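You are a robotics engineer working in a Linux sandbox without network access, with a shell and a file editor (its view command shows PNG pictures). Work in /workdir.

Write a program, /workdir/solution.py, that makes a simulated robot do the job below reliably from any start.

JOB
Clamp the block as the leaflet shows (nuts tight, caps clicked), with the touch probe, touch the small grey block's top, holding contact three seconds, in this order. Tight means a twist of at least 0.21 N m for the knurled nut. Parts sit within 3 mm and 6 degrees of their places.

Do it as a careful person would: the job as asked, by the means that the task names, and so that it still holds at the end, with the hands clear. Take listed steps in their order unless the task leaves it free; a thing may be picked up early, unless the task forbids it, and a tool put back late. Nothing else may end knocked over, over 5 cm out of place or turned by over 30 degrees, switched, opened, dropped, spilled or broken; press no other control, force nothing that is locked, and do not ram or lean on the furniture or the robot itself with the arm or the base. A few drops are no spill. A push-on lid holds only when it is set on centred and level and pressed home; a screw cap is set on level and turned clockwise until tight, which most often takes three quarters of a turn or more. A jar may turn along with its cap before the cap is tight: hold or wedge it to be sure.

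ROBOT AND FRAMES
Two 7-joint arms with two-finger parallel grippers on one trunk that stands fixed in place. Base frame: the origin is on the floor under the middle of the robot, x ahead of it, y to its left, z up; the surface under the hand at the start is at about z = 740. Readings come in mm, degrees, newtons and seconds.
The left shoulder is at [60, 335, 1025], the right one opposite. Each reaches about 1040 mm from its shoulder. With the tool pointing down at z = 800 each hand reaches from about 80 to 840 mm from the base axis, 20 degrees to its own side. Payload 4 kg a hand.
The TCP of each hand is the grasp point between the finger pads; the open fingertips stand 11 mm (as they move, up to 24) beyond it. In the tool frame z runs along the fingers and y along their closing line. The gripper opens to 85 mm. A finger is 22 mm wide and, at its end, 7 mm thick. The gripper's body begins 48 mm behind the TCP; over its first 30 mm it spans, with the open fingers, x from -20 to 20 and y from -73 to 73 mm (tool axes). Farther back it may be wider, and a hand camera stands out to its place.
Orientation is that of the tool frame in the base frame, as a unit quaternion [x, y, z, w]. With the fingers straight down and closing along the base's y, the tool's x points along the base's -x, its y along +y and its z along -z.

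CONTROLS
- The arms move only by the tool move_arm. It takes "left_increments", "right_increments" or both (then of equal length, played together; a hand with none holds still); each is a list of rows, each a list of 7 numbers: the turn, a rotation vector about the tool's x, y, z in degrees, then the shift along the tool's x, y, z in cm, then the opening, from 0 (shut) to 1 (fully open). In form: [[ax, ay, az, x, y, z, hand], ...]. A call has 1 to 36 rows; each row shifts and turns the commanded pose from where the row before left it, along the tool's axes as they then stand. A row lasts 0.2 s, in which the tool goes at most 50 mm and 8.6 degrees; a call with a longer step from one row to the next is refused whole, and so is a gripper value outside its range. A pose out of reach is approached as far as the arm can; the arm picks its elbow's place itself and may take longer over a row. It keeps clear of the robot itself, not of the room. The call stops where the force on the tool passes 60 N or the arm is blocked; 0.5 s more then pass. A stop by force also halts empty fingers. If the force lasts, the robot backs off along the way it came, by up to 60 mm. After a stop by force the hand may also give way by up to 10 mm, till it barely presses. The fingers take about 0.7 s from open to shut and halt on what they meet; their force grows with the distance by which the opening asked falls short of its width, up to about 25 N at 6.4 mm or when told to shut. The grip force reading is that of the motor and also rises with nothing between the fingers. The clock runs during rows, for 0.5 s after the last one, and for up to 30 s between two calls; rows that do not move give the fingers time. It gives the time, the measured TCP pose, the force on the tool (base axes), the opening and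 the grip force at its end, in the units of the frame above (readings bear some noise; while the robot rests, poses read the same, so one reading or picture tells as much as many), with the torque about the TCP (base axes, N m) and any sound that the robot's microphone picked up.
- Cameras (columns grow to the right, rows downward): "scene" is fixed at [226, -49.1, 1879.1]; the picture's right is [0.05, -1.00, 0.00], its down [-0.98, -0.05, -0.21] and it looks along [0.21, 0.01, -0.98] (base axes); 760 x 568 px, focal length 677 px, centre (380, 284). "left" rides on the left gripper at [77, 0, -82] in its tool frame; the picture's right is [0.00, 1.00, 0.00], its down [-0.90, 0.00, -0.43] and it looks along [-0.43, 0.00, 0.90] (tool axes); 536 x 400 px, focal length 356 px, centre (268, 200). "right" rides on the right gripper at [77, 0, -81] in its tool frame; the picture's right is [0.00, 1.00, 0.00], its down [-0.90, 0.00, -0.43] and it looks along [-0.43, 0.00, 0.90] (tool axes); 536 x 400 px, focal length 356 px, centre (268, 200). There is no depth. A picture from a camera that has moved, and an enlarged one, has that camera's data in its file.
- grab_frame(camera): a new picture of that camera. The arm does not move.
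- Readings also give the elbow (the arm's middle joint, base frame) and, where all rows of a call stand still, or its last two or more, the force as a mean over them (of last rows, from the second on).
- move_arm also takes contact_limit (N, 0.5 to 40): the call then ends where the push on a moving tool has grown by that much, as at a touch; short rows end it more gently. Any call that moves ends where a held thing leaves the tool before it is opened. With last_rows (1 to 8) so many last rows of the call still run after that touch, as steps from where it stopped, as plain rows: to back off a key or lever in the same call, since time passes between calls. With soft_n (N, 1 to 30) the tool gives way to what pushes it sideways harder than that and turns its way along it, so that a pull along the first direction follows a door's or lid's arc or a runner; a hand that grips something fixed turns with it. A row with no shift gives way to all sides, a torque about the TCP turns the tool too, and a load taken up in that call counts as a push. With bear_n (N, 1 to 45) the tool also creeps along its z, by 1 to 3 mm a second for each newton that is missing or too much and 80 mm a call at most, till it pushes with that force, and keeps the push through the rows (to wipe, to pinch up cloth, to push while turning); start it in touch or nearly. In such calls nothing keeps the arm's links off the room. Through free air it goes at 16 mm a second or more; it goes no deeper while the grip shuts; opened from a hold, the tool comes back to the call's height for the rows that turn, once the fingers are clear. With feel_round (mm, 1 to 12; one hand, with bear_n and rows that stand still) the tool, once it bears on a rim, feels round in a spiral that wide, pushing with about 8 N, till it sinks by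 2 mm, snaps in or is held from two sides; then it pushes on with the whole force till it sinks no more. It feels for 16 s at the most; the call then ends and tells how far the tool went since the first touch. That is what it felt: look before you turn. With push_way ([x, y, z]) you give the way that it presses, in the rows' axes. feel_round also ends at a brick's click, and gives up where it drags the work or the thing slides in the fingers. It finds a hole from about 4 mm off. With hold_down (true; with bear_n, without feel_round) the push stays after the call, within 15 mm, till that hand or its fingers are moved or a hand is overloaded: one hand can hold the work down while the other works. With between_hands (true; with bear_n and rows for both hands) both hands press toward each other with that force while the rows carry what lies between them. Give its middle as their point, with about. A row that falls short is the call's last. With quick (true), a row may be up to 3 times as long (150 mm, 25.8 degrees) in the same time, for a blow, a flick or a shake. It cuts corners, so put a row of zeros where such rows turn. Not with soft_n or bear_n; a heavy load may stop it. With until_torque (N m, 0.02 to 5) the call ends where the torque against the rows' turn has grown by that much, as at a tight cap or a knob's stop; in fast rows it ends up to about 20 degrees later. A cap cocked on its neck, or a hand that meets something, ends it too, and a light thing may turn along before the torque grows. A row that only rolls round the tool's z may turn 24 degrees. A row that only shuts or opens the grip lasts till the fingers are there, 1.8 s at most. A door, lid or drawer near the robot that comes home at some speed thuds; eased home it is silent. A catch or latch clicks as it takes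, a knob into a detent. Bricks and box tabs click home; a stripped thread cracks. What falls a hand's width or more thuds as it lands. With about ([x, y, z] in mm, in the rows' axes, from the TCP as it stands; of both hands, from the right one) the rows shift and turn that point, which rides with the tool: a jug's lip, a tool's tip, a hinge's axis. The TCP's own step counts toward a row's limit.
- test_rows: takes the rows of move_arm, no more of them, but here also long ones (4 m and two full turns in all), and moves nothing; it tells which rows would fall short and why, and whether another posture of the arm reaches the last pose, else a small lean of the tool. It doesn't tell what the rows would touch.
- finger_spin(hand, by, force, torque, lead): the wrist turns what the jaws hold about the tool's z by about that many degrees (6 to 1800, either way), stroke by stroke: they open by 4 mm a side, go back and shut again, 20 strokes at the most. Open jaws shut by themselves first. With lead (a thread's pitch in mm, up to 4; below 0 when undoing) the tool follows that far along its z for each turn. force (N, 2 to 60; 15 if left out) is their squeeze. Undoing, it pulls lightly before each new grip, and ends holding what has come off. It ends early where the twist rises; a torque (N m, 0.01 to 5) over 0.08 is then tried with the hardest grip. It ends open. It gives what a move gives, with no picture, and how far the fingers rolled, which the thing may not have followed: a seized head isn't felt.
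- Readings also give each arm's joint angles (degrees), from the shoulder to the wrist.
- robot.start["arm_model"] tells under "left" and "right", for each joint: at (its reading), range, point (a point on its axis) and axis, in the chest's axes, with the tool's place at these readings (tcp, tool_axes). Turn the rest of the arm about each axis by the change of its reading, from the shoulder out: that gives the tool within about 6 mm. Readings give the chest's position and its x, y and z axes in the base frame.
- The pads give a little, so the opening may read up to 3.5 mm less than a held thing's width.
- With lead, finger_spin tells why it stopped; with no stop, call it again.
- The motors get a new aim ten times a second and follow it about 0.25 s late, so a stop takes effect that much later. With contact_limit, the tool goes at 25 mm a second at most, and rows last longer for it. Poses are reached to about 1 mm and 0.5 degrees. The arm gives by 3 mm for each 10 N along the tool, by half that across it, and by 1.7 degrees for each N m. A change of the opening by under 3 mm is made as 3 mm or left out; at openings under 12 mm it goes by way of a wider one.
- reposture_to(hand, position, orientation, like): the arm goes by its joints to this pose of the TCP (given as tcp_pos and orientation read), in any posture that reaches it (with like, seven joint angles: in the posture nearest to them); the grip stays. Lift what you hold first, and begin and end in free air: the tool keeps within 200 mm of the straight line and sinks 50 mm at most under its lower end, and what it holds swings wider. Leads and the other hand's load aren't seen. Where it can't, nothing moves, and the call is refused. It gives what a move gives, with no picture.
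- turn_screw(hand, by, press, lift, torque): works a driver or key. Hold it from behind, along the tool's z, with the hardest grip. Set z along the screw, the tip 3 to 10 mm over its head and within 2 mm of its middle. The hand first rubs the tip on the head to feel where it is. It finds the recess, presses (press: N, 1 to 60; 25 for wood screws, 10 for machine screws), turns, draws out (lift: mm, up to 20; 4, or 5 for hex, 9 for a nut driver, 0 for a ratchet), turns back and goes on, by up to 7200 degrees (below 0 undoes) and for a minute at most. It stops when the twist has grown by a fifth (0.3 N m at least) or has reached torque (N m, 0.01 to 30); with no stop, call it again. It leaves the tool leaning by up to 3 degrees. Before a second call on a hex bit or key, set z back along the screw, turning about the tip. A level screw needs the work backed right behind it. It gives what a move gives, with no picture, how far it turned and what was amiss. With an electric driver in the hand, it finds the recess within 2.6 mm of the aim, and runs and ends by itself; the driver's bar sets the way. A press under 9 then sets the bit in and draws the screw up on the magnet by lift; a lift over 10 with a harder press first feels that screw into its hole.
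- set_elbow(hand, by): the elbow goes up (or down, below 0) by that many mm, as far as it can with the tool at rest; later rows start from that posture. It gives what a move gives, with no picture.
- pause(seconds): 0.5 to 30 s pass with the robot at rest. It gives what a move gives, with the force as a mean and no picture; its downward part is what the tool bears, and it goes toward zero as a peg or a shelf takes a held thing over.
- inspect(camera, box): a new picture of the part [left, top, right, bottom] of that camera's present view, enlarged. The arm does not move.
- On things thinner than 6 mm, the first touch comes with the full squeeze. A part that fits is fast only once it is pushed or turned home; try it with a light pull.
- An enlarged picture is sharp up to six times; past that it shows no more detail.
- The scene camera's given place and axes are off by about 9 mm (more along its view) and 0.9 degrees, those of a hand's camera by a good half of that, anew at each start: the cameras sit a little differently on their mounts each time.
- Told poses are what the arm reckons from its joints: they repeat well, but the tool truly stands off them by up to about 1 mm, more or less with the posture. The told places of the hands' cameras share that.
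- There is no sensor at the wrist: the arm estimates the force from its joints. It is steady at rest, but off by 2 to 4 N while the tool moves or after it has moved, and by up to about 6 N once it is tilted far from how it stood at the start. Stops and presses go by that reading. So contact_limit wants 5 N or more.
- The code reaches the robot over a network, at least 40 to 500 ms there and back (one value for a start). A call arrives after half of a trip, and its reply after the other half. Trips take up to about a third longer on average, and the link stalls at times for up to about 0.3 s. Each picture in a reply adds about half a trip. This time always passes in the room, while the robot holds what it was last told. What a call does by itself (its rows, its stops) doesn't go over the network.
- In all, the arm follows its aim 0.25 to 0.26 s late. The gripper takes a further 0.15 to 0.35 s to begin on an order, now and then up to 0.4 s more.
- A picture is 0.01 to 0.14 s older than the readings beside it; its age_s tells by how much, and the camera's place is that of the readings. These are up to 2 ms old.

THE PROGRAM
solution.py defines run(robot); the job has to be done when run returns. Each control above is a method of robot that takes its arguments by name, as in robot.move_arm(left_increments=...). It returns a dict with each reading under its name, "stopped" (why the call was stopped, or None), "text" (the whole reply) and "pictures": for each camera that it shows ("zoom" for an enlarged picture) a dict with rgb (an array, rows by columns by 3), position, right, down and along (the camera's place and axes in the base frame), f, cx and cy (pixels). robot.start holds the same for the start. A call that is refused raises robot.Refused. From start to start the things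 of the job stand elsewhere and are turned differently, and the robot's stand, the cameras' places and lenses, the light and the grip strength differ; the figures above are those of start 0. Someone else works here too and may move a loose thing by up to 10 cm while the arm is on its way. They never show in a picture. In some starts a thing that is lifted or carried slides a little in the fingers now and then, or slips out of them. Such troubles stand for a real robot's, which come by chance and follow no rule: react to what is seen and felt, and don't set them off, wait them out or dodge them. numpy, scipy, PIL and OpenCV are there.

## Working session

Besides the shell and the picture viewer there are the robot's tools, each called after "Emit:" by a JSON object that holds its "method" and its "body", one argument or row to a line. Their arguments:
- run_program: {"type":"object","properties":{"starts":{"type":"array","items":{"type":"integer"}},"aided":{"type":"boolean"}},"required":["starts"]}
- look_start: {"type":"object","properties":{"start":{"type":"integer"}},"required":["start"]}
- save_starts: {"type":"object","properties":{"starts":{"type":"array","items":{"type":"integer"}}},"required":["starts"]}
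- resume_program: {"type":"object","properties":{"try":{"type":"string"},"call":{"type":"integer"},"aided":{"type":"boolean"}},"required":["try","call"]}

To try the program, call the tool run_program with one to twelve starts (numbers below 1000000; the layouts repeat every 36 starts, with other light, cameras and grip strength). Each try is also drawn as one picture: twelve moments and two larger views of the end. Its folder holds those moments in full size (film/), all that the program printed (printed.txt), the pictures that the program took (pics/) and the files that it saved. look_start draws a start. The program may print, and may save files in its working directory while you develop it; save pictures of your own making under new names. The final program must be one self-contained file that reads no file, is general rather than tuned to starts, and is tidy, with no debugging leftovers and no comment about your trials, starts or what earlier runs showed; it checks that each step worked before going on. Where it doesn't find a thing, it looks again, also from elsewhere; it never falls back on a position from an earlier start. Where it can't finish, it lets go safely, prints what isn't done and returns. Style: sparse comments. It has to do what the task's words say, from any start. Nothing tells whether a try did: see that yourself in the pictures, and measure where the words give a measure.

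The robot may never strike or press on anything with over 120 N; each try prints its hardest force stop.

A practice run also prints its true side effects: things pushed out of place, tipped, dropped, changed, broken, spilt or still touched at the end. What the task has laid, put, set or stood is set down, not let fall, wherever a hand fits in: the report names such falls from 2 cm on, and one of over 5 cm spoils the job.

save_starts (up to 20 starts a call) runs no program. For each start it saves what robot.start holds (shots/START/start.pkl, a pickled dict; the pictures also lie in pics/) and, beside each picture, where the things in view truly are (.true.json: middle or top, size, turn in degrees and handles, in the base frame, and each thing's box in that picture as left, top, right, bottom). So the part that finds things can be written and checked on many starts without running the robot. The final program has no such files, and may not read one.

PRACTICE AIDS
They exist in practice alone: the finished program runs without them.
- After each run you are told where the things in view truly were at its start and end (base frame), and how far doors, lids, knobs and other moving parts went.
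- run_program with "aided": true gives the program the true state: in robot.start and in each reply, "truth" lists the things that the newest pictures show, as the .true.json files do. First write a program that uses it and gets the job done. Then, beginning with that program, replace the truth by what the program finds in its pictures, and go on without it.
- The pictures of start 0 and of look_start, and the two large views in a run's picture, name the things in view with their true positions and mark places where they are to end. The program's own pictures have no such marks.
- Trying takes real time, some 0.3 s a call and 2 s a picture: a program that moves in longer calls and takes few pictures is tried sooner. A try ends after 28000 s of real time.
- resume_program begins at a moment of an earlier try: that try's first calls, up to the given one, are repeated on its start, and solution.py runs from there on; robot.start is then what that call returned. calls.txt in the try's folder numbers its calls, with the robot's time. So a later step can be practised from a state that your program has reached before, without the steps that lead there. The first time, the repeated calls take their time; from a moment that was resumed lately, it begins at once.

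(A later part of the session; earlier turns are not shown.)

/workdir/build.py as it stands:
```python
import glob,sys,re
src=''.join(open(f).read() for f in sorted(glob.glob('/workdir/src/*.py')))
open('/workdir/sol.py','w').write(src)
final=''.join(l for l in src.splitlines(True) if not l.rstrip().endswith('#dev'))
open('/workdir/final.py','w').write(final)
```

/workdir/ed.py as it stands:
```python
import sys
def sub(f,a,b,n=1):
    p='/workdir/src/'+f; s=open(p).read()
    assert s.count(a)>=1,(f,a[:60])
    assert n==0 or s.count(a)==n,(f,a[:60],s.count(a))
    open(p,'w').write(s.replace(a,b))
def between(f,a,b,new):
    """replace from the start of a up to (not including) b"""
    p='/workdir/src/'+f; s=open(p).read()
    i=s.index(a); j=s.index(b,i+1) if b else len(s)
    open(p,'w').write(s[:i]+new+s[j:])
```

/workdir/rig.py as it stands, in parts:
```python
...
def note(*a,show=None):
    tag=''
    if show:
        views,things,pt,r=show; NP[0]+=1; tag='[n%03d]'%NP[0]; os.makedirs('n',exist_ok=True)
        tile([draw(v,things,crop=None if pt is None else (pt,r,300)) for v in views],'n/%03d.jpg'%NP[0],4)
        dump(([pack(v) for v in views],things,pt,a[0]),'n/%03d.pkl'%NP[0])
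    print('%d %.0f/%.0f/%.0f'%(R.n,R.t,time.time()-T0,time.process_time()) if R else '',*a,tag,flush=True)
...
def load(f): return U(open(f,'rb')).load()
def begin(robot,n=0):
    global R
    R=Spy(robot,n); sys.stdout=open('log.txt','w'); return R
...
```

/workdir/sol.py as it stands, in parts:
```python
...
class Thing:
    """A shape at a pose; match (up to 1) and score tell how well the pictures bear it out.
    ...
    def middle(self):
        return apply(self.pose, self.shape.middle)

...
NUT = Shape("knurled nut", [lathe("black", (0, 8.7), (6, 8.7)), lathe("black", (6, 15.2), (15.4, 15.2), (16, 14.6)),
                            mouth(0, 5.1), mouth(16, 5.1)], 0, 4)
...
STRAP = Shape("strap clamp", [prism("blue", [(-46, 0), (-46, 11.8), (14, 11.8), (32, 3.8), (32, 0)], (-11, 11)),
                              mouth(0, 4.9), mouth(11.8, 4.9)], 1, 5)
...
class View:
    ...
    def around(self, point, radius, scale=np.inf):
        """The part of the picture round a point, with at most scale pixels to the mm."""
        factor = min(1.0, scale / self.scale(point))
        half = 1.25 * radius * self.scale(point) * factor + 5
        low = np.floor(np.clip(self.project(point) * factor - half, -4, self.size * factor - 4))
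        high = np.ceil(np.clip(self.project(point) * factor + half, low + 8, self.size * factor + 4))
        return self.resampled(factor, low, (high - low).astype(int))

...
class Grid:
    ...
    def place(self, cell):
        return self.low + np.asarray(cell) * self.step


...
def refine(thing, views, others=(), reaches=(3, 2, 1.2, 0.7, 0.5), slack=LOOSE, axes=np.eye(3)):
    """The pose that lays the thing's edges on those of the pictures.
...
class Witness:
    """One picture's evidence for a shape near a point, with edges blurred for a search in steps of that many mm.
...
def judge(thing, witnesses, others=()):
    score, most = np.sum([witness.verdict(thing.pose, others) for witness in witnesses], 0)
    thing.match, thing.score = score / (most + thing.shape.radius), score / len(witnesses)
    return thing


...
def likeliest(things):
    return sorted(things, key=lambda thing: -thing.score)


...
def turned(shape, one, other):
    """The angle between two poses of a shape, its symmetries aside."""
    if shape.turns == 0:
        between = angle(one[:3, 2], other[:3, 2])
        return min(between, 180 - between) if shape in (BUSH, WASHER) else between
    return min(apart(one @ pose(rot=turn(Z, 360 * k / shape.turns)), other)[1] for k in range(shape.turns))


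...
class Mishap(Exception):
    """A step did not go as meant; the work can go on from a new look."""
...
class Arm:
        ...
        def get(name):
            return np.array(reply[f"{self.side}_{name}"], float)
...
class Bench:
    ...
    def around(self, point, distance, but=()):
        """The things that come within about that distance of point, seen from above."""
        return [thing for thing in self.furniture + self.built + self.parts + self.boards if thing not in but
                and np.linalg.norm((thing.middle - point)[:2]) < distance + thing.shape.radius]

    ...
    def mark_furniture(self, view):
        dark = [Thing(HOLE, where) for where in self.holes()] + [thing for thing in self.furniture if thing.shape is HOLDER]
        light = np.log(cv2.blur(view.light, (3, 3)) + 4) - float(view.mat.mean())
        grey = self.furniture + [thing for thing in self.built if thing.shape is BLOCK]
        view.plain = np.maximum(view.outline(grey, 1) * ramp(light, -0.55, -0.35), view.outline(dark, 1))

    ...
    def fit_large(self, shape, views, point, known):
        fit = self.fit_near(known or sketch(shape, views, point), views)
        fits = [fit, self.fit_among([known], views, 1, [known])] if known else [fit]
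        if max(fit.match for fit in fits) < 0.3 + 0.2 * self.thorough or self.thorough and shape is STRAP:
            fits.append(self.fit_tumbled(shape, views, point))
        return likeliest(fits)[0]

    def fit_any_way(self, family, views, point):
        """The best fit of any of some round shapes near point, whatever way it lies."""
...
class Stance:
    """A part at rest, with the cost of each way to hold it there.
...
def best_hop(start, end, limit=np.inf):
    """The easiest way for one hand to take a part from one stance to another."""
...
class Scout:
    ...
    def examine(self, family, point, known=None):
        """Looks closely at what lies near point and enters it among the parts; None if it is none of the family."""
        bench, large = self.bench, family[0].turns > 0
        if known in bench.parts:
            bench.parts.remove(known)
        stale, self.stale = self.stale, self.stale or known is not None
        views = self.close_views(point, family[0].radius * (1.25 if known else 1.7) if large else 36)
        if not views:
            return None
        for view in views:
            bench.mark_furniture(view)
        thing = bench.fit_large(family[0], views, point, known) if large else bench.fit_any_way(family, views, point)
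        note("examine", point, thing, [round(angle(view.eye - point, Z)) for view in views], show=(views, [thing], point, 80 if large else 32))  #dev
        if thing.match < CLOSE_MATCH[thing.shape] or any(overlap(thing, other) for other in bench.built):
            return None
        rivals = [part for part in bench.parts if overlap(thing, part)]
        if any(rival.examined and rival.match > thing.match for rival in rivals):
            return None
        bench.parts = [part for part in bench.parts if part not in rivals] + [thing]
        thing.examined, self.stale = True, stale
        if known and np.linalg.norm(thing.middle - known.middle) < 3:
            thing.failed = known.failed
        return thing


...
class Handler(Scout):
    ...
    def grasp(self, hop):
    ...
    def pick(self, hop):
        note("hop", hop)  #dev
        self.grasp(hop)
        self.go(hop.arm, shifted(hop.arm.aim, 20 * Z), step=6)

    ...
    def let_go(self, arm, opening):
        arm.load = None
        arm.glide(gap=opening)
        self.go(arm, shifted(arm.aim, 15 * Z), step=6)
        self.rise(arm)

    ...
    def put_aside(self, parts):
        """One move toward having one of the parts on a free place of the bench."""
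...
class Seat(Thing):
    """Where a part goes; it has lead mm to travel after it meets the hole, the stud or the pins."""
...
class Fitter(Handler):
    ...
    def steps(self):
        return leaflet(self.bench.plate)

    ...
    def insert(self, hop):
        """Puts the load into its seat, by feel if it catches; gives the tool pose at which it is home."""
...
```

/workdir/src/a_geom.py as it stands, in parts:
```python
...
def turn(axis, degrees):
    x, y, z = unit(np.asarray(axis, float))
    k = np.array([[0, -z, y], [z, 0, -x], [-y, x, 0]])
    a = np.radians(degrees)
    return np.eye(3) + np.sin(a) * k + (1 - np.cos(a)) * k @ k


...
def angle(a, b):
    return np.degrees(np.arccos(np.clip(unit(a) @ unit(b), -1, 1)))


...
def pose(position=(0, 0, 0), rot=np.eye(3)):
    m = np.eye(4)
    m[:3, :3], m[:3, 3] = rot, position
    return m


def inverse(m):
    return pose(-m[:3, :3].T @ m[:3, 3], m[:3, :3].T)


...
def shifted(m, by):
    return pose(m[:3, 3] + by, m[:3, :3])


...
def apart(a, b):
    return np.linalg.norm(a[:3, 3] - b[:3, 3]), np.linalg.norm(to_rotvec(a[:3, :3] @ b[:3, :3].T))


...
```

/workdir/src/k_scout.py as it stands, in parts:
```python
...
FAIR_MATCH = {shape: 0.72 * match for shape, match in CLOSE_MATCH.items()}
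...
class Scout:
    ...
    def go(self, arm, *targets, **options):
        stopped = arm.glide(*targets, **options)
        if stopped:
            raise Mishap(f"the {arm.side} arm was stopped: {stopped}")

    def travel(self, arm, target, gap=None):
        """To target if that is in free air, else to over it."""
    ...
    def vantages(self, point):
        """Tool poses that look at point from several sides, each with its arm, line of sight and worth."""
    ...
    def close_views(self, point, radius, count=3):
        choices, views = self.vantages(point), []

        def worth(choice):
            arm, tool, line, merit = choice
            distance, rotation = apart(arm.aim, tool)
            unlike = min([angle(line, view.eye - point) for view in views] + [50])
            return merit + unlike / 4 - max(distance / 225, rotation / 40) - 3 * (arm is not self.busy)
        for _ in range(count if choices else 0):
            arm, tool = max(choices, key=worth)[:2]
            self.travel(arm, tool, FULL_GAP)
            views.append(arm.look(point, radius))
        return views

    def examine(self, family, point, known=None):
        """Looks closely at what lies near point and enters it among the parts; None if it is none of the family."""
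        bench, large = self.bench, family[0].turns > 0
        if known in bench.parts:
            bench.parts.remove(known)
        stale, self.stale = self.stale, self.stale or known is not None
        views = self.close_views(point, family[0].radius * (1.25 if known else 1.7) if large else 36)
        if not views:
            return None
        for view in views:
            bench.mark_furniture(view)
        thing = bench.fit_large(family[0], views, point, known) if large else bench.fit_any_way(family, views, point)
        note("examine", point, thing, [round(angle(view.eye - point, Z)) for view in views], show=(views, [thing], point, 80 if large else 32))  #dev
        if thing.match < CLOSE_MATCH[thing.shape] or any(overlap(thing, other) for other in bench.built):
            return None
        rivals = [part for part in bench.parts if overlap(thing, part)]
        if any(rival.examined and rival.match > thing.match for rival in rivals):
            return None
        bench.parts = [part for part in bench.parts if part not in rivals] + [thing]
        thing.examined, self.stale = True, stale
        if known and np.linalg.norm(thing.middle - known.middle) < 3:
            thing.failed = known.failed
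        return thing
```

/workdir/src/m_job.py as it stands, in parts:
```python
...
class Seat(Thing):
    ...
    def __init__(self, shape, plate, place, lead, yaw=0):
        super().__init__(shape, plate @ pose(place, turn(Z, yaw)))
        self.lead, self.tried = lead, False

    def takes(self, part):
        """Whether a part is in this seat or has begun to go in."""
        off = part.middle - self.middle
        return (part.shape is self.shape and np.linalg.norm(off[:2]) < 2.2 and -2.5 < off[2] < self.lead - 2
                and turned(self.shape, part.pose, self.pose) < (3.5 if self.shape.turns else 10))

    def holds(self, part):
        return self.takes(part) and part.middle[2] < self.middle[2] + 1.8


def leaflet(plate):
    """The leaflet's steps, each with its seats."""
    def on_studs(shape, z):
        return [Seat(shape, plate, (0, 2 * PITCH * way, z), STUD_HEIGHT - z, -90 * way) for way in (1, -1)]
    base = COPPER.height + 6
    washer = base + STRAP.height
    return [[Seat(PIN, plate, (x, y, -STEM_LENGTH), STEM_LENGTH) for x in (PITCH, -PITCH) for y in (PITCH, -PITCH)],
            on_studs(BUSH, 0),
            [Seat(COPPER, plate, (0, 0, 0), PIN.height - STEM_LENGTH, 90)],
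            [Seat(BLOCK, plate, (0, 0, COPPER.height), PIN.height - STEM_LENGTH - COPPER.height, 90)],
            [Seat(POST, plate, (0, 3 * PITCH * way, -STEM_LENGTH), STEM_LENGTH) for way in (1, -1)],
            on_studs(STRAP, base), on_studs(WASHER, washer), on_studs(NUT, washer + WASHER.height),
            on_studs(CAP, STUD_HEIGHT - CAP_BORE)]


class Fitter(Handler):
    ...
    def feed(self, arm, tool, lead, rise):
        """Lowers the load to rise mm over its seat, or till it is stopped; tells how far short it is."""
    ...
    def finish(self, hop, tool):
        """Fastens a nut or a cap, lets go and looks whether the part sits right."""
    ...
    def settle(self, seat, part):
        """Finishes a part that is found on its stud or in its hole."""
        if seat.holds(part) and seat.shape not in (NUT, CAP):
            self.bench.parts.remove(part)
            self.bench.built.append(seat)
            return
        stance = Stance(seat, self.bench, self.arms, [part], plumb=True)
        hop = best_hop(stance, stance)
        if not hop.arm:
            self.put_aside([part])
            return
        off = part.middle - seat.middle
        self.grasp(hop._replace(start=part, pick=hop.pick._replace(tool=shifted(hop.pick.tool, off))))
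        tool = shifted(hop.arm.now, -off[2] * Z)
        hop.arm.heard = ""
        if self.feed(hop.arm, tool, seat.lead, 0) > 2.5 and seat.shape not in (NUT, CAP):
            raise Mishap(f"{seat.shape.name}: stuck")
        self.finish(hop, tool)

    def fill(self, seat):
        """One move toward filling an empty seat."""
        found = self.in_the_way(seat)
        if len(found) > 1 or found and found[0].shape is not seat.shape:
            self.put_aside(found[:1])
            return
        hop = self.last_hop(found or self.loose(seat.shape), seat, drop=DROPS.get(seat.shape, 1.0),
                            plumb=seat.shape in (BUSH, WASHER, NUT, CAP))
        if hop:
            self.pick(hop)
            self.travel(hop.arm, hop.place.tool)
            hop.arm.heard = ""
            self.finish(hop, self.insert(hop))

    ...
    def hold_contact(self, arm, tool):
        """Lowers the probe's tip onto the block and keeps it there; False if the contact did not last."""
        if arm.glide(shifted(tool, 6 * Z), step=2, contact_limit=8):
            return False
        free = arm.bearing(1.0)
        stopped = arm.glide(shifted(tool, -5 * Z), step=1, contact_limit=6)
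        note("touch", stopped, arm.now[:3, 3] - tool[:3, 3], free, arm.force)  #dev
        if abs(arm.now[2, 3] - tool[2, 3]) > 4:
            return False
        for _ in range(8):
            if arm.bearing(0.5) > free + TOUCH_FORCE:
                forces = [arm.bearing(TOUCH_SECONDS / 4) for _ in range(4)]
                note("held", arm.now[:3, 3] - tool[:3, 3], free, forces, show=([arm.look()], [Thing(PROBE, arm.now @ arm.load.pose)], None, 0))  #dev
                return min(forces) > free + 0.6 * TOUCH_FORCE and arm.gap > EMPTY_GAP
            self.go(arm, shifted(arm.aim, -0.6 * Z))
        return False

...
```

```bash
cd /workdir && python3 - <<'EOF'
from ed import *
between('m_job.py','    def takes(self, part):','def leaflet(plate)','''    def takes(self, part):
        """Whether a part is in this seat or has begun to go in; a strap may be askew on its stud."""
        off = (part.pose - self.pose)[:3, 3] if self.shape is STRAP else part.middle - self.middle
        return (part.shape is self.shape and np.linalg.norm(off[:2]) < 2.2 and -2.5 < off[2] < self.lead - 2
                and (part.tilt < 6 and self.skew(part) < 55 if self.shape is STRAP else self.skew(part) < 1))

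    def skew(self, part):
        return turned(self.shape, part.pose, self.pose)

    def holds(self, part):
        return self.takes(part) and self.skew(part) < 1 and part.middle[2] < self.middle[2] + 1.8


''')
between('m_job.py','    def takes(self, part):','def leaflet(plate)','''    def skew(self, part):
        return turned(self.shape, part.pose, self.pose)

    def takes(self, part):
        """Whether a part is in this seat or has begun to go in; a strap may be askew on its stud."""
        if part.shape is not self.shape:
            return False
        off = (part.pose - self.pose)[:3, 3] if self.shape is STRAP else part.middle - self.middle
        square = part.tilt < 6 and self.skew(part) < 55 if self.shape is STRAP else self.skew(part) < self.leeway
        return square and np.linalg.norm(off[:2]) < 2.2 and -2.5 < off[2] < self.lead - 2

    def holds(self, part):
        return self.takes(part) and self.skew(part) < self.leeway and part.middle[2] < self.middle[2] + 1.8


''')
sub('m_job.py','self.lead, self.tried = lead, False','self.lead, self.leeway, self.tried = lead, 3.5 if shape.turns else 10, False')
between('m_job.py','        stance = Stance(seat, self.bench, self.arms, [part], plumb=True)','    def fill(self','''        stance = Stance(seat, self.bench, self.arms, [part], plumb=seat.shape is not STRAP)
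        hop = best_hop(Stance(part, self.bench, self.arms, [part]) if seat.shape is STRAP else stance, stance)
        if not hop.arm:
            self.put_aside([part])
            return
        arm, off = hop.arm, part.middle - hop.start.middle
        self.grasp(hop._replace(start=part, pick=hop.pick._replace(tool=shifted(hop.pick.tool, off))))
        tool = seat.pose @ inverse(arm.load.pose) if seat.shape is STRAP else shifted(arm.now, -off[2] * Z)
        self.go(arm, shifted(tool, (arm.now - tool)[2, 3] * Z), step=1.5, degrees=1.5)
        arm.heard = ""
        if self.feed(arm, tool, seat.lead, 0) > 2.5 and seat.shape not in (NUT, CAP):
            raise Mishap(f"{seat.shape.name}: stuck")
        self.finish(hop, tool)

    def strap_is_straight(self, nut):
        """Looks at the strap under a nut's seat; one that was knocked askew counts as loose again."""
        seat = next(seat for seat in self.bench.built if seat.shape is STRAP and apart(seat.pose, nut.pose)[0] < PITCH)
        views, others = self.close_views(seat.middle, 55, 2), self.bench.around(seat.middle, 60, [seat])
        witnesses = [Witness(view, STRAP, seat.middle, 25, 2.0) for view in views]
        swung = [judge(Thing(STRAP, seat.pose @ pose(rot=turn(Z, yaw))), witnesses, others) for yaw in range(-51, 52, 3)]
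        seen = refine(likeliest(swung)[0], views, others, slack=(1, 1, 0, 0, 0, 3))
        note("strap", seen, seat.skew(seen), likeliest(swung)[0], show=(views, [seen], seat.middle, 60))  #dev
        if seat.skew(seen) > 1.5 * seat.leeway:
            self.bench.built.remove(seat)
            self.bench.parts.append(seen)
        return seat in self.bench.built

''')
sub('m_job.py','''        if hop:
            self.pick(hop)
            self.travel(hop.arm, hop.place.tool)
            hop.arm.heard = ""''','''        if hop and (seat.shape is not NUT or self.strap_is_straight(seat)):
            self.pick(hop)
            self.travel(hop.arm, hop.place.tool)
            hop.arm.heard = ""''')
sub('m_job.py','for _ in range(8):\n            if arm.bearing','for _ in range(12):\n            if arm.bearing')
sub('m_job.py','-0.6 * Z','-0.8 * Z')
between('k_scout.py','        views = self.close_views(point, family[0].radius','        if thing.match < CLOSE','''        for _ in range(2):
            views = self.close_views(point, family[0].radius * (1.25 if known else 1.7) if large else 36)
            for view in views:
                bench.mark_furniture(view)
            thing = bench.fit_large(family[0], views, point, known) if large else bench.fit_any_way(family, views, point)
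            note("examine", point, thing, [round(angle(view.eye - point, Z)) for view in views], show=(views, [thing], point, 80 if large else 32))  #dev
            if thing.match < FAIR_MATCH[thing.shape] or np.linalg.norm(thing.middle - point) < max(0.6 * thing.shape.radius, 25):
                break
            point, known = thing.middle, None
''')
sub('k_scout.py','''        choices, views = self.vantages(point), []
''','''        choices, views = self.vantages(point), []
        if not choices:
            return views
''') if False else None
EOF
grep -n "def close_views" -A45 src/k_scout.py | cut -c1-170; sed -n 1,103p src/a_geom.py | grep -n "def apart" -A5
```

```text
185:    def close_views(self, point, radius, count=3):
186-        choices, views = self.vantages(point), []
187-
188-        def worth(choice):
189-            arm, tool, line, merit = choice
190-            distance, rotation = apart(arm.aim, tool)
191-            unlike = min([angle(line, view.eye - point) for view in views] + [50])
192-            return merit + unlike / 4 - max(distance / 225, rotation / 40) - 3 * (arm is not self.busy)
193-        for _ in range(count if choices else 0):
194-            arm, tool = max(choices, key=worth)[:2]
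195-            self.travel(arm, tool, FULL_GAP)
196-            views.append(arm.look(point, radius))
197-        return views
198-
199-    def examine(self, family, point, known=None):
200-        """Looks closely at what lies near point and enters it among the parts; None if it is none of the family."""
201-        bench, large = self.bench, family[0].turns > 0
202-        if known in bench.parts:
203-            bench.parts.remove(known)
204-        stale, self.stale = self.stale, self.stale or known is not None
205-        for _ in range(2):
206-            views = self.close_views(point, family[0].radius * (1.25 if known else 1.7) if large else 36)
207-            for view in views:
208-                bench.mark_furniture(view)
209-            thing = bench.fit_large(family[0], views, point, known) if large else bench.fit_any_way(family, views, point)
210-            note("examine", point, thing, [round(angle(view.eye - point, Z)) for view in views], show=(views, [thing], point, 80 if large else 32))  #dev
211-            if thing.match < FAIR_MATCH[thing.shape] or np.linalg.norm(thing.middle - point) < max(0.6 * thing.shape.radius, 25):
212-                break
213-            point, known = thing.middle, None
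214-        if thing.match < CLOSE_MATCH[thing.shape] or any(overlap(thing, other) for other in bench.built):
215-            return None
216-        rivals = [part for part in bench.parts if overlap(thing, part)]
217-        if any(rival.examined and rival.match > thing.match for rival in rivals):
218-            return None
219-        bench.parts = [part for part in bench.parts if part not in rivals] + [thing]
220-        thing.examined, self.stale = True, stale
221-        if known and np.linalg.norm(thing.middle - known.middle) < 3:
222-            thing.failed = known.failed
223-        return thing
83:def apart(a, b):
84-    return np.linalg.norm(a[:3, 3] - b[:3, 3]), np.linalg.norm(to_rotvec(a[:3, :3] @ b[:3, :3].T))
85-
86-
87-def heading(v):
88-    return np.degrees(np.arctan2(v[1], v[0]))
```

```bash
cd /workdir && python3 - <<'EOF'
from ed import *
sub('k_scout.py','''            for view in views:
                bench.mark_furniture(view)
            thing = bench.fit_large''','''            if not views:
                return None
            for view in views:
                bench.mark_furniture(view)
            thing = bench.fit_large''')
EOF
python3 build.py
cat > solution.py <<'EOF'
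import sys,os; sys.path.insert(0,'/workdir')
import rig, sol, traceback
from sol import *
TURN={'98':(0,18),'100':(1,-25),'101':(0,-9)}.get(os.getcwd().split('start')[-1])
def checkpoint(job,done=[]):
    rig.checkpoint(job)
    if TURN and len(job.bench.built)==14 and not done:
        done.append(1)
        seat=job.steps[5][TURN[0]]; B=job.bench; B.built.remove(seat); part=Thing(STRAP,seat.pose); B.parts.append(part)
        end=Thing(STRAP,seat.pose@pose(rot=turn(Z,TURN[1])))
        try:
            hop=best_hop(Stance(part,B,job.arms,[part]),Stance(end,B,job.arms,[part])); rig.note('TEST',hop)
            job.grasp(hop); job.go(hop.arm,hop.place.tool,step=1.5,degrees=1.5); job.let_go(hop.arm,hop.place.opening)
        except Exception: print(traceback.format_exc())
        B.parts=[p for p in B.parts if p.shape is not STRAP]; B.built.append(seat)
sol.checkpoint=checkpoint
def run(robot):
    try: sol.run(rig.begin(robot))
    except Exception: print(traceback.format_exc())
EOF
cat > t36.py <<'EOF'
from rig import *
job,_=load('runs/017_start55/c449.pkl'); B=job.bench
for seat in job.steps[5]:
  for yaw in (0,18,-25,45):
    part=Thing(STRAP,seat.pose@pose(rot=turn(Z,yaw))); bb=B.built; B.built=[t for t in bb if t is not seat and t.shape is not NUT]; B.parts.append(part)
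    print(yaw,best_hop(Stance(part,B,job.arms,[part]),Stance(seat,B,job.arms,[part])))
    s=Seat(STRAP,B.plate,(0,0,0),40); s.pose=seat.pose; print(s.takes(part),s.holds(part))
    B.built=bb; B.parts.remove(part)
EOF
python3 t36.py | cut -c1-220; rm -rf runs/00*/pics runs/01[0-5]*/pics; df -h . | tail -1; : > v/mem.txt
```

```text
0 13.4 right grip 0 c3.0 <clamp [594.7, 58.2, 775.9] t0 h-89 m1.00> (c0.2 yaw90 tilt0 open33 rise0.0) -> <clamp [594.7, 58.2, 775.9] t0 h-89 m1.00> (c0.2 yaw90 tilt0 open33 rise0.0)
True True
18 13.4 left grip 0 c3.0 <clamp [592.5, 57.9, 775.9] t0 h-71 m1.00> (c0.1 yaw-71 tilt0 open33 rise0.0) -> <clamp [594.7, 58.2, 775.9] t0 h-89 m1.00> (c0.3 yaw-89 tilt0 open33 rise0.0)
True False
-25 13.2 right grip 0 c3.0 <clamp [597.7, 57.6, 775.9] t0 h-114 m1.00> (c0.1 yaw65 tilt0 open33 rise0.0) -> <clamp [594.7, 58.2, 775.9] t0 h-89 m1.00> (c0.2 yaw90 tilt0 open33 rise0.0)
True False
45 13.3 left grip 0 c3.0 <clamp [589.8, 56.2, 775.9] t0 h-44 m1.00> (c0.0 yaw-44 tilt0 open33 rise0.0) -> <clamp [594.7, 58.2, 775.9] t0 h-89 m1.00> (c0.3 yaw-89 tilt0 open33 rise0.0)
True False
0 13.6 right grip 0 c3.0 <clamp [594.8, -95.8, 775.9] t0 h90 m1.00> (c0.3 yaw90 tilt0 open33 rise0.0) -> <clamp [594.8, -95.8, 775.9] t0 h90 m1.00> (c0.3 yaw90 tilt0 open33 rise0.0)
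True True
18 13.8 right grip 0 c3.0 <clamp [597.0, -95.4, 775.9] t0 h108 m1.00> (c0.5 yaw108 tilt0 open33 rise0.0) -> <clamp [594.8, -95.8, 775.9] t0 h90 m1.00> (c0.3 yaw90 tilt0 open33 rise0.0)
True False
-25 13.4 right grip 0 c3.0 <clamp [591.8, -95.1, 775.9] t0 h65 m1.00> (c0.1 yaw65 tilt0 open33 rise0.0) -> <clamp [594.8, -95.8, 775.9] t0 h90 m1.00> (c0.3 yaw90 tilt0 open33 rise0.0)
True False
45 14.2 right grip 0 c3.0 <clamp [599.7, -93.7, 775.9] t0 h135 m1.00> (c0.3 yaw-44 tilt0 open33 rise0.0) -> <clamp [594.8, -95.8, 775.9] t0 h90 m1.00> (c0.9 yaw-89 tilt0 open33 rise0.0)
True False
/dev/vda        252G  9.7G   72G  12% /
```

Emit:
{"method": "run_program", "body": {
  "starts": [98,100,101,102,106,107,72,73,75,77]
}}

```text
start 98: the program ran to its end; ended at 1507 s after 679 calls; force stops 0; side effects: none; picture: runs/020_start98/film.png
truly, at the start (base frame, mm): locating pin middle [495.0, 220.0, 760.0], turned -92.0 degrees; locating pin middle [357.0, 168.0, 760.0], turned 11.0 degrees; locating pin middle [600.0, 224.0, 760.0], turned -47.0 degrees; locating pin middle [418.0, 343.0, 760.0], turned 100.0 degrees; copper chill plate middle [525.0, -138.0, 755.0], turned -85.0 degrees; small grey block middle [636.0, -165.0, 778.0], turned -3.0 degrees; heel post middle [396.0, 9.0, 753.0], turned -154.0 degrees; brass bush middle [563.0, 48.0, 764.0], turned 10.0 degrees; small strap clamp middle [662.0, 97.0, 746.0], turned -107.0 degrees; thick washer middle [564.0, 251.0, 767.0], turned 90.0 degrees; heel post middle [324.0, 334.0, 753.0], turned 168.0 degrees; brass bush middle [437.0, 225.0, 746.0], turned -146.0 degrees; small strap clamp middle [371.0, -143.0, 746.0], turned 67.0 degrees; thick washer middle [564.0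, 297.0, 767.0], turned 90.0 degrees; knurled nut middle [535.0, 374.0, 766.0], turned 81.0 degrees; spatter cap middle [706.0, 320.0, 748.0], turned -61.0 degrees
truly, at the end (base frame, mm): locating pin middle [580.0, 115.0, 763.0], turned -107.0 degrees; locating pin middle [510.0, 45.0, 763.0], turned 11.0 degrees; locating pin middle [580.0, 45.0, 763.0], turned -77.0 degrees; locating pin middle [510.0, 115.0, 763.0], turned 55.0 degrees; copper chill plate middle [545.0, 81.0, 761.0], turned -90.0 degrees; small grey block middle [545.0, 79.0, 795.0], turned 90.0 degrees; heel post middle [545.0, -25.0, 756.0], turned 137.0 degrees; small strap clamp middle [545.0, 3.0, 776.0], turned -90.0 degrees; thick washer middle [545.0, 10.0, 784.0], turned 62.0 degrees; heel post middle [545.0, 185.0, 756.0], turned 105.0 degrees; brass bush middle [545.0, 10.0, 764.0], turned -175.0 degrees; small strap clamp middle [545.0, 157.0, 776.0], turned 90.0 degrees; thick washer middle [545.0, 150.0, 784.0], turned 89.0 degrees; knurled nut middle [545.0, 10.0, 794.0], turned -9.0 degrees; spatter cap middle [545.0, 150.0, 815.0], turned -29.0 degrees; knurled nut middle [545.0, 150.0, 794.0], turned 131.0 degrees

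start 100: the program ran to its end; ended at 1048 s after 500 calls; force stops 0; side effects: none; picture: runs/020_start100/film.png
truly, at the start (base frame, mm): locating pin middle [537.0, -46.0, 760.0], turned -86.0 degrees; locating pin middle [459.0, 154.0, 760.0], turned 51.0 degrees; locating pin middle [506.0, 20.0, 760.0], turned 129.0 degrees; locating pin middle [522.0, 103.0, 748.0], turned 92.0 degrees; copper chill plate middle [585.0, -238.0, 755.0], turned -90.0 degrees; small grey block middle [699.0, -349.0, 773.0], turned 85.0 degrees; heel post middle [762.0, 24.0, 753.0], turned 90.0 degrees; brass bush middle [705.0, 372.0, 746.0], turned -89.0 degrees; small strap clamp middle [449.0, -134.0, 746.0], turned -172.0 degrees; thick washer middle [664.0, 151.0, 767.0], turned 90.0 degrees; heel post middle [800.0, 66.0, 753.0], turned -140.0 degrees; brass bush middle [578.0, 191.0, 764.0], turned -171.0 degrees; small strap clamp middle [484.0, -265.0, 746.0], turned -139.0 degrees; thick washer middle [664.0, 197.0, 767.0], turned 90.0 degrees; knurled nut middle [673.0, -54.0, 766.0], turned -56.0 degrees; spatter cap middle [651.0, -102.0, 766.0], turned -166.0 degrees
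truly, at the end (base frame, mm): locating pin middle [680.0, -54.0, 763.0], turned -87.0 degrees; locating pin middle [610.0, 15.0, 763.0], turned 36.0 degrees; locating pin middle [680.0, 15.0, 763.0], turned 130.0 degrees; locating pin middle [610.0, -54.0, 763.0], turned -17.0 degrees; copper chill plate middle [680.0, -236.0, 755.0], turned -89.0 degrees; small grey block middle [699.0, -349.0, 773.0], turned 85.0 degrees; heel post middle [762.0, 24.0, 753.0], turned 90.0 degrees; brass bush middle [645.0, -89.0, 764.0], turned -86.0 degrees; small strap clamp middle [449.0, -134.0, 746.0], turned -172.0 degrees; thick washer middle [664.0, 151.0, 767.0], turned 90.0 degrees; heel post middle [800.0, 66.0, 753.0], turned -140.0 degrees; brass bush middle [645.0, 51.0, 764.0], turned 175.0 degrees; small strap clamp middle [484.0, -265.0, 746.0], turned -139.0 degrees; thick washer middle [664.0, 197.0, 767.0], turned 90.0 degrees; knurled nut middle [426.0, 56.0, 748.0], turned -36.0 degrees; spatter cap middle [381.0, 0.0, 748.0], turned -61.0 degrees

start 101: the program ran to its end; ended at 1192 s after 552 calls; force stops 0; side effects: none; picture: runs/020_start101/film.png
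truly, at the start (base frame, mm): locating pin middle [360.0, 135.0, 760.0], turned -51.0 degrees; locating pin middle [375.0, 203.0, 760.0], turned 98.0 degrees; locating pin middle [440.0, 301.0, 760.0], turned 56.0 degrees; locating pin middle [643.0, 333.0, 760.0], turned -108.0 degrees; copper chill plate middle [495.0, -90.0, 755.0], turned -85.0 degrees; small grey block middle [741.0, -195.0, 777.0], turned 165.0 degrees; heel post middle [658.0, 494.0, 753.0], turned 72.0 degrees; brass bush middle [662.0, 298.0, 746.0], turned 174.0 degrees; small strap clamp middle [370.0, 41.0, 746.0], turned 71.0 degrees; thick washer middle [564.0, 301.0, 767.0], turned 90.0 degrees; heel post middle [295.0, 265.0, 753.0], turned -23.0 degrees; brass bush middle [685.0, 146.0, 746.0], turned -68.0 degrees; small strap clamp middle [732.0, -152.0, 746.0], turned 164.0 degrees; thick washer middle [564.0, 347.0, 767.0], turned 90.0 degrees; knurled nut middle [571.0, 214.0, 766.0], turned -31.0 degrees; spatter cap middle [511.0, 308.0, 766.0], turned -142.0 degrees
truly, at the end (base frame, mm): locating pin middle [510.0, 165.0, 763.0], turned -21.0 degrees; locating pin middle [510.0, 95.0, 763.0], turned 97.0 degrees; locating pin middle [580.0, 95.0, 763.0], turned 11.0 degrees; locating pin middle [580.0, 165.0, 763.0], turned -124.0 degrees; copper chill plate middle [545.0, 129.0, 761.0], turned -90.0 degrees; small grey block middle [545.0, 130.0, 795.0], turned -90.0 degrees; heel post middle [545.0, 235.0, 756.0], turned -33.0 degrees; brass bush middle [545.0, 60.0, 764.0], turned 145.0 degrees; small strap clamp middle [545.0, 207.0, 776.0], turned 90.0 degrees; thick washer middle [545.0, 60.0, 784.0], turned 45.0 degrees; heel post middle [545.0, 25.0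, 756.0], turned -83.0 degrees; brass bush middle [545.0, 200.0, 764.0], turned -68.0 degrees; small strap clamp middle [545.0, 53.0, 776.0], turned -90.0 degrees; thick washer middle [545.0, 200.0, 784.0], turned 90.0 degrees; knurled nut middle [545.0, 200.0, 794.0], turned -119.0 degrees; spatter cap middle [545.0, 200.0, 815.0], turned -158.0 degrees

start 102: the program ran to its end; ended at 1495 s after 692 calls; force stops 0; side effects: none; picture: runs/020_start102/film.png
truly, at the start (base frame, mm): locating pin middle [421.0, 129.0, 760.0], turned -153.0 degrees; locating pin middle [418.0, 348.0, 748.0], turned 89.0 degrees; locating pin middle [671.0, 173.0, 748.0], turned -88.0 degrees; locating pin middle [371.0, 301.0, 760.0], turned -160.0 degrees; copper chill plate middle [495.0, -186.0, 755.0], turned -86.0 degrees; small grey block middle [390.0, 5.0, 771.0], turned -39.0 degrees; heel post middle [669.0, -65.0, 753.0], turned -64.0 degrees; brass bush middle [608.0, 201.0, 764.0], turned 132.0 degrees; small strap clamp middle [680.0, -225.0, 746.0], turned -55.0 degrees; thick washer middle [564.0, 201.0, 767.0], turned 90.0 degrees; heel post middle [666.0, 6.0, 753.0], turned -83.0 degrees; brass bush middle [516.0, -18.0, 764.0], turned -1.0 degrees; small strap clamp middle [407.0, -93.0, 746.0], turned -159.0 degrees; thick washer middle [564.0, 247.0, 767.0], turned 90.0 degrees; knurled nut middle [661.0, 246.0, 748.0], turned 150.0 degrees; spatter cap middle [492.0, 100.0, 766.0], turned 171.0 degrees
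truly, at the end (base frame, mm): locating pin middle [580.0, 65.0, 763.0], turned -154.0 degrees; locating pin middle [510.0, -5.0, 763.0], turned -147.0 degrees; locating pin middle [510.0, 65.0, 763.0], turned -75.0 degrees; locating pin middle [580.0, -5.0, 763.0], turned -145.0 degrees; copper chill plate middle [546.0, 31.0, 761.0], turned -90.0 degrees; small grey block middle [546.0, 30.0, 795.0], turned -90.0 degrees; brass bush middle [545.0, 100.0, 764.0], turned 116.0 degrees; small strap clamp middle [544.0, 108.0, 776.0], turned 90.0 degrees; thick washer middle [545.0, 100.0, 784.0], turned 64.0 degrees; heel post middle [545.0, 135.0, 756.0], turned -113.0 degrees; brass bush middle [545.0, -40.0, 764.0], turned -3.0 degrees; small strap clamp middle [545.0, -47.0, 776.0], turned -90.0 degrees; thick washer middle [545.0, -40.0, 784.0], turned 62.0 degrees; knurled nut middle [545.0, 100.0, 794.0], turned 76.0 degrees; spatter cap middle [545.0, 100.0, 815.0], turned 172.0 degrees; knurled nut middle [545.0, -40.0, 794.0], turned 120.0 degrees

start 106: the program ran to its end; ended at 2112 s after 1018 calls; force stops 0; side effects: none; picture: runs/020_start106/film.png
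truly, at the start (base frame, mm): locating pin middle [535.0, 165.0, 760.0], turned 34.0 degrees; locating pin middle [471.0, 131.0, 748.0], turned -90.0 degrees; locating pin middle [486.0, 27.0, 760.0], turned 127.0 degrees; locating pin middle [696.0, 120.0, 760.0], turned -28.0 degrees; copper chill plate middle [552.0, -187.0, 755.0], turned -89.0 degrees; small grey block middle [683.0, -159.0, 778.0], turned -108.0 degrees; heel post middle [661.0, 169.0, 753.0], turned 143.0 degrees; brass bush middle [610.0, 83.0, 764.0], turned -137.0 degrees; small strap clamp middle [777.0, -201.0, 746.0], turned 101.0 degrees; thick washer middle [614.0, 201.0, 767.0], turned 90.0 degrees; heel post middle [409.0, 220.0, 753.0], turned 143.0 degrees; brass bush middle [562.0, 65.0, 764.0], turned 20.0 degrees; small strap clamp middle [715.0, -186.0, 746.0], turned 74.0 degrees; thick washer middle [614.0, 247.0, 767.0], turned 90.0 degrees; knurled nut middle [750.0, 293.0, 748.0], turned 136.0 degrees; spatter cap middle [718.0, 375.0, 748.0], turned 86.0 degrees
truly, at the end (base frame, mm): locating pin middle [630.0, -5.0, 763.0], turned 11.0 degrees; locating pin middle [560.0, 65.0, 763.0], turned 56.0 degrees; locating pin middle [560.0, -5.0, 763.0], turned 11.0 degrees; locating pin middle [630.0, 65.0, 763.0], turned -43.0 degrees; copper chill plate middle [595.0, 31.0, 761.0], turned -90.0 degrees; small grey block middle [595.0, 31.0, 795.0], turned -90.0 degrees; heel post middle [595.0, -75.0, 756.0], turned 83.0 degrees; brass bush middle [595.0, 100.0, 764.0], turned -122.0 degrees; small strap clamp middle [596.0, -47.0, 776.0], turned -90.0 degrees; thick washer middle [595.0, 100.0, 784.0], turned 61.0 degrees; heel post middle [595.0, 135.0, 756.0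], turned 83.0 degrees; small strap clamp middle [594.0, 107.0, 776.0], turned 89.0 degrees; thick washer middle [595.0, -40.0, 784.0], turned 64.0 degrees; knurled nut middle [595.0, -40.0, 794.0], turned -35.0 degrees; spatter cap middle [595.0, 100.0, 815.0], turned 9.0 degrees; knurled nut middle [595.0, 100.0, 794.0], turned -27.0 degrees

start 107: the program ran to its end; ended at 1400 s after 592 calls; force stops 0; side effects: none; picture: runs/020_start107/film.png
truly, at the start (base frame, mm): locating pin middle [436.0, 3.0, 760.0], turned 92.0 degrees; locating pin middle [401.0, 303.0, 760.0], turned 167.0 degrees; locating pin middle [836.0, 243.0, 760.0], turned -49.0 degrees; locating pin middle [490.0, 234.0, 760.0], turned -76.0 degrees; copper chill plate middle [535.0, -188.0, 755.0], turned -90.0 degrees; small grey block middle [647.0, -268.0, 774.0], turned -155.0 degrees; heel post middle [411.0, 141.0, 753.0], turned 24.0 degrees; brass bush middle [442.0, 260.0, 746.0], turned 56.0 degrees; small strap clamp middle [469.0, -73.0, 746.0], turned 97.0 degrees; thick washer middle [614.0, 201.0, 767.0], turned 90.0 degrees; heel post middle [735.0, 112.0, 753.0], turned 167.0 degrees; brass bush middle [707.0, 52.0, 746.0], turned -174.0 degrees; small strap clamp middle [694.0, -147.0, 746.0], turned -81.0 degrees; thick washer middle [614.0, 247.0, 767.0], turned 90.0 degrees; knurled nut middle [516.0, 26.0, 766.0], turned 68.0 degrees; spatter cap middle [650.0, 1.0, 766.0], turned -126.0 degrees
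truly, at the end (base frame, mm): locating pin middle [560.0, 65.0, 763.0], turned 92.0 degrees; locating pin middle [630.0, -5.0, 763.0], turned 123.0 degrees; locating pin middle [560.0, -5.0, 763.0], turned 41.0 degrees; locating pin middle [630.0, 65.0, 763.0], turned -91.0 degrees; copper chill plate middle [595.0, 31.0, 761.0], turned -90.0 degrees; small grey block middle [595.0, 31.0, 795.0], turned -90.0 degrees; heel post middle [595.0, 135.0, 756.0], turned -21.0 degrees; brass bush middle [595.0, 101.0, 764.0], turned 41.0 degrees; small strap clamp middle [595.0, 107.0, 776.0], turned 90.0 degrees; thick washer middle [594.0, 100.0, 784.0], turned 65.0 degrees; heel post middle [595.0, -75.0, 756.0], turned -46.0 degrees; brass bush middle [595.0, -40.0, 764.0], turned 155.0 degrees; small strap clamp middle [596.0, -46.0, 776.0], turned -90.0 degrees; thick washer middle [596.0, -40.0, 784.0], turned 62.0 degrees; knurled nut middle [595.0, 100.0, 794.0], turned 13.0 degrees; spatter cap middle [595.0, -40.0, 815.0], turned -125.0 degrees

start 72: the program ran to its end; ended at 1256 s after 534 calls; force stops 0; side effects: none; picture: runs/020_start72/film.png
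truly, at the start (base frame, mm): locating pin middle [688.0, 126.0, 760.0], turned -99.0 degrees; locating pin middle [440.0, 7.0, 760.0], turned -17.0 degrees; locating pin middle [337.0, 304.0, 760.0], turned 54.0 degrees; locating pin middle [580.0, 85.0, 763.0], turned 92.0 degrees; copper chill plate middle [485.0, -238.0, 755.0], turned -90.0 degrees; small grey block middle [599.0, -339.0, 773.0], turned 159.0 degrees; heel post middle [637.0, 315.0, 753.0], turned 150.0 degrees; brass bush middle [530.0, -12.0, 764.0], turned -99.0 degrees; small strap clamp middle [335.0, -107.0, 746.0], turned 134.0 degrees; thick washer middle [564.0, 151.0, 767.0], turned 90.0 degrees; heel post middle [395.0, 366.0, 753.0], turned 62.0 degrees; brass bush middle [417.0, 284.0, 746.0], turned 148.0 degrees; small strap clamp middle [296.0, -300.0, 746.0], turned 3.0 degrees; thick washer middle [564.0, 197.0, 767.0], turned 90.0 degrees; knurled nut middle [689.0, -63.0, 748.0], turned -85.0 degrees; spatter cap middle [542.0, 35.0, 766.0], turned 143.0 degrees
truly, at the end (base frame, mm): locating pin middle [580.0, 15.0, 763.0], turned -114.0 degrees; locating pin middle [510.0, 15.0, 763.0], turned -17.0 degrees; locating pin middle [510.0, -55.0, 763.0], turned 10.0 degrees; locating pin middle [580.0, -55.0, 763.0], turned 93.0 degrees; copper chill plate middle [545.0, -19.0, 761.0], turned -90.0 degrees; small grey block middle [544.0, -20.0, 795.0], turned -90.0 degrees; heel post middle [545.0, 85.0, 756.0], turned 29.0 degrees; brass bush middle [545.0, 51.0, 764.0], turned -102.0 degrees; small strap clamp middle [545.0, 57.0, 776.0], turned 90.0 degrees; thick washer middle [546.0, -90.0, 784.0], turned 63.0 degrees; brass bush middle [545.0, -90.0, 764.0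], turned 118.0 degrees; small strap clamp middle [545.0, -96.0, 776.0], turned -91.0 degrees; thick washer middle [545.0, 50.0, 784.0], turned 62.0 degrees; knurled nut middle [545.0, -90.0, 794.0], turned -143.0 degrees; spatter cap middle [545.0, -90.0, 815.0], turned 158.0 degrees; knurled nut middle [545.0, 50.0, 794.0], turned -104.0 degrees

start 73: the program ran to its end; ended at 1284 s after 597 calls; force stops 0; side effects: none; picture: runs/020_start73/film.png
truly, at the start (base frame, mm): locating pin middle [695.0, 253.0, 760.0], turned 62.0 degrees; locating pin middle [732.0, 293.0, 760.0], turned -40.0 degrees; locating pin middle [421.0, 228.0, 760.0], turned 123.0 degrees; locating pin middle [828.0, 292.0, 760.0], turned 136.0 degrees; copper chill plate middle [540.0, -135.0, 755.0], turned -91.0 degrees; small grey block middle [690.0, -138.0, 773.0], turned 116.0 degrees; heel post middle [482.0, 85.0, 753.0], turned 85.0 degrees; brass bush middle [483.0, 271.0, 746.0], turned 148.0 degrees; small strap clamp middle [445.0, -6.0, 746.0], turned -101.0 degrees; thick washer middle [614.0, 251.0, 767.0], turned 90.0 degrees; heel post middle [446.0, 149.0, 753.0], turned 147.0 degrees; brass bush middle [577.0, 94.0, 764.0], turned -158.0 degrees; small strap clamp middle [729.0, -88.0, 746.0], turned -38.0 degrees; thick washer middle [614.0, 297.0, 767.0], turned 90.0 degrees; knurled nut middle [738.0, 59.0, 748.0], turned -111.0 degrees; spatter cap middle [561.0, -3.0, 766.0], turned -125.0 degrees
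truly, at the end (base frame, mm): locating pin middle [630.0, 45.0, 763.0], turned 16.0 degrees; locating pin middle [630.0, 115.0, 763.0], turned -55.0 degrees; locating pin middle [560.0, 115.0, 763.0], turned 93.0 degrees; locating pin middle [560.0, 45.0, 763.0], turned 76.0 degrees; copper chill plate middle [596.0, 80.0, 761.0], turned -90.0 degrees; small grey block middle [595.0, 80.0, 795.0], turned -90.0 degrees; heel post middle [595.0, -25.0, 756.0], turned 10.0 degrees; small strap clamp middle [596.0, 157.0, 776.0], turned 89.0 degrees; thick washer middle [595.0, 10.0, 784.0], turned 61.0 degrees; brass bush middle [595.0, 10.0, 764.0], turned -129.0 degrees; small strap clamp middle [596.0, 3.0, 776.0], turned -90.0 degrees; thick washer middle [595.0, 150.0, 784.0], turned 90.0 degrees; knurled nut middle [595.0, 10.0, 794.0], turned 82.0 degrees; spatter cap middle [595.0, 10.0, 815.0], turned -155.0 degrees; knurled nut middle [595.0, 150.0, 794.0], turned 138.0 degrees; spatter cap middle [595.0, 150.0, 815.0], turned -176.0 degrees

start 75: the program ran to its end; ended at 1587 s after 678 calls; force stops 0; side effects: none; picture: runs/020_start75/film.png
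truly, at the start (base frame, mm): locating pin middle [488.0, 101.0, 760.0], turned 137.0 degrees; locating pin middle [447.0, 157.0, 760.0], turned -30.0 degrees; locating pin middle [542.0, -40.0, 760.0], turned -9.0 degrees; locating pin middle [398.0, 199.0, 760.0], turned -145.0 degrees; copper chill plate middle [600.0, -134.0, 755.0], turned -94.0 degrees; small grey block middle [741.0, -237.0, 771.0], turned -86.0 degrees; heel post middle [473.0, 258.0, 753.0], turned 92.0 degrees; brass bush middle [522.0, 180.0, 746.0], turned 13.0 degrees; small strap clamp middle [674.0, -241.0, 746.0], turned 5.0 degrees; thick washer middle [664.0, 251.0, 767.0], turned 90.0 degrees; heel post middle [448.0, 421.0, 753.0], turned -151.0 degrees; brass bush middle [783.0, 149.0, 746.0], turned 104.0 degrees; small strap clamp middle [467.0, 14.0, 746.0], turned 118.0 degrees; thick washer middle [664.0, 297.0, 767.0], turned 90.0 degrees; knurled nut middle [776.0, 366.0, 748.0], turned -40.0 degrees; spatter cap middle [780.0, 270.0, 748.0], turned 133.0 degrees
truly, at the end (base frame, mm): locating pin middle [680.0, 115.0, 763.0], turned 152.0 degrees; locating pin middle [680.0, 45.0, 763.0], turned -45.0 degrees; locating pin middle [610.0, 115.0, 763.0], turned 36.0 degrees; copper chill plate middle [646.0, 80.0, 761.0], turned -90.0 degrees; small grey block middle [645.0, 80.0, 795.0], turned -90.0 degrees; heel post middle [645.0, 185.0, 756.0], turned 46.0 degrees; small strap clamp middle [645.0, 3.0, 776.0], turned -90.0 degrees; small strap clamp middle [645.0, 157.0, 776.0], turned 90.0 degrees; thick washer middle [645.0, 150.0, 784.0], turned 88.0 degrees; spatter cap middle [645.0, 150.0, 815.0], turned 59.0 degrees; knurled nut middle [645.0,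 150.0, 794.0], turned -132.0 degrees; touch probe middle [779.0, -136.0, 753.0], turned -157.0 degrees; black hose middle [512.0, -447.0, 744.0]; powder hopper middle [635.0, 470.0, 788.0], turned -90.0 degrees; orange hose middle [512.0, -403.0, 744.0]; black hose plug middle [364.0, -447.0, 747.0], turned 90.0 degrees

start 77: the program ran to its end; ended at 1459 s after 629 calls; force stops 0; side effects: none; picture: runs/020_start77/film.png
truly, at the start (base frame, mm): locating pin middle [366.0, 348.0, 760.0], turned -43.0 degrees; locating pin middle [671.0, 317.0, 760.0], turned -31.0 degrees; locating pin middle [408.0, 254.0, 760.0], turned -85.0 degrees; locating pin middle [713.0, 215.0, 760.0], turned 48.0 degrees; copper chill plate middle [535.0, -238.0, 755.0], turned -90.0 degrees; small grey block middle [464.0, -292.0, 771.0], turned -94.0 degrees; heel post middle [767.0, 253.0, 753.0], turned 165.0 degrees; brass bush middle [663.0, 183.0, 764.0], turned -37.0 degrees; small strap clamp middle [391.0, -59.0, 746.0], turned -157.0 degrees; thick washer middle [614.0, 151.0, 767.0], turned 90.0 degrees; heel post middle [474.0, 141.0, 753.0], turned -177.0 degrees; brass bush middle [473.0, 47.0, 746.0], turned -36.0 degrees; small strap clamp middle [763.0, -318.0, 746.0], turned 7.0 degrees; thick washer middle [614.0, 197.0, 767.0], turned 90.0 degrees; knurled nut middle [621.0, 33.0, 766.0], turned 136.0 degrees; spatter cap middle [534.0, 363.0, 748.0], turned -83.0 degrees
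truly, at the end (base frame, mm): locating pin middle [560.0, -55.0, 763.0], turned 2.0 degrees; locating pin middle [630.0, 15.0, 763.0], turned -61.0 degrees; locating pin middle [560.0, 15.0, 763.0], turned -114.0 degrees; locating pin middle [630.0, -55.0, 763.0], turned 14.0 degrees; copper chill plate middle [595.0, -19.0, 761.0], turned -90.0 degrees; small grey block middle [596.0, -19.0, 795.0], turned -89.0 degrees; brass bush middle [595.0, 50.0, 764.0], turned -52.0 degrees; small strap clamp middle [595.0, 57.0, 776.0], turned 89.0 degrees; thick washer middle [595.0, -90.0, 784.0], turned 62.0 degrees; heel post middle [595.0, 85.0, 756.0], turned 153.0 degrees; small strap clamp middle [595.0, -97.0, 776.0], turned -90.0 degrees; knurled nut middle [595.0, 50.0, 794.0], turned 86.0 degrees; spatter cap middle [595.0, -90.0, 815.0], turned -7.0 degrees; knurled nut middle [595.0, -90.0, 794.0], turned -111.0 degrees; spatter cap middle [595.0, 50.0, 815.0], turned -154.0 degrees; touch probe middle [451.0, -40.0, 753.0], turned 4.0 degrees
```

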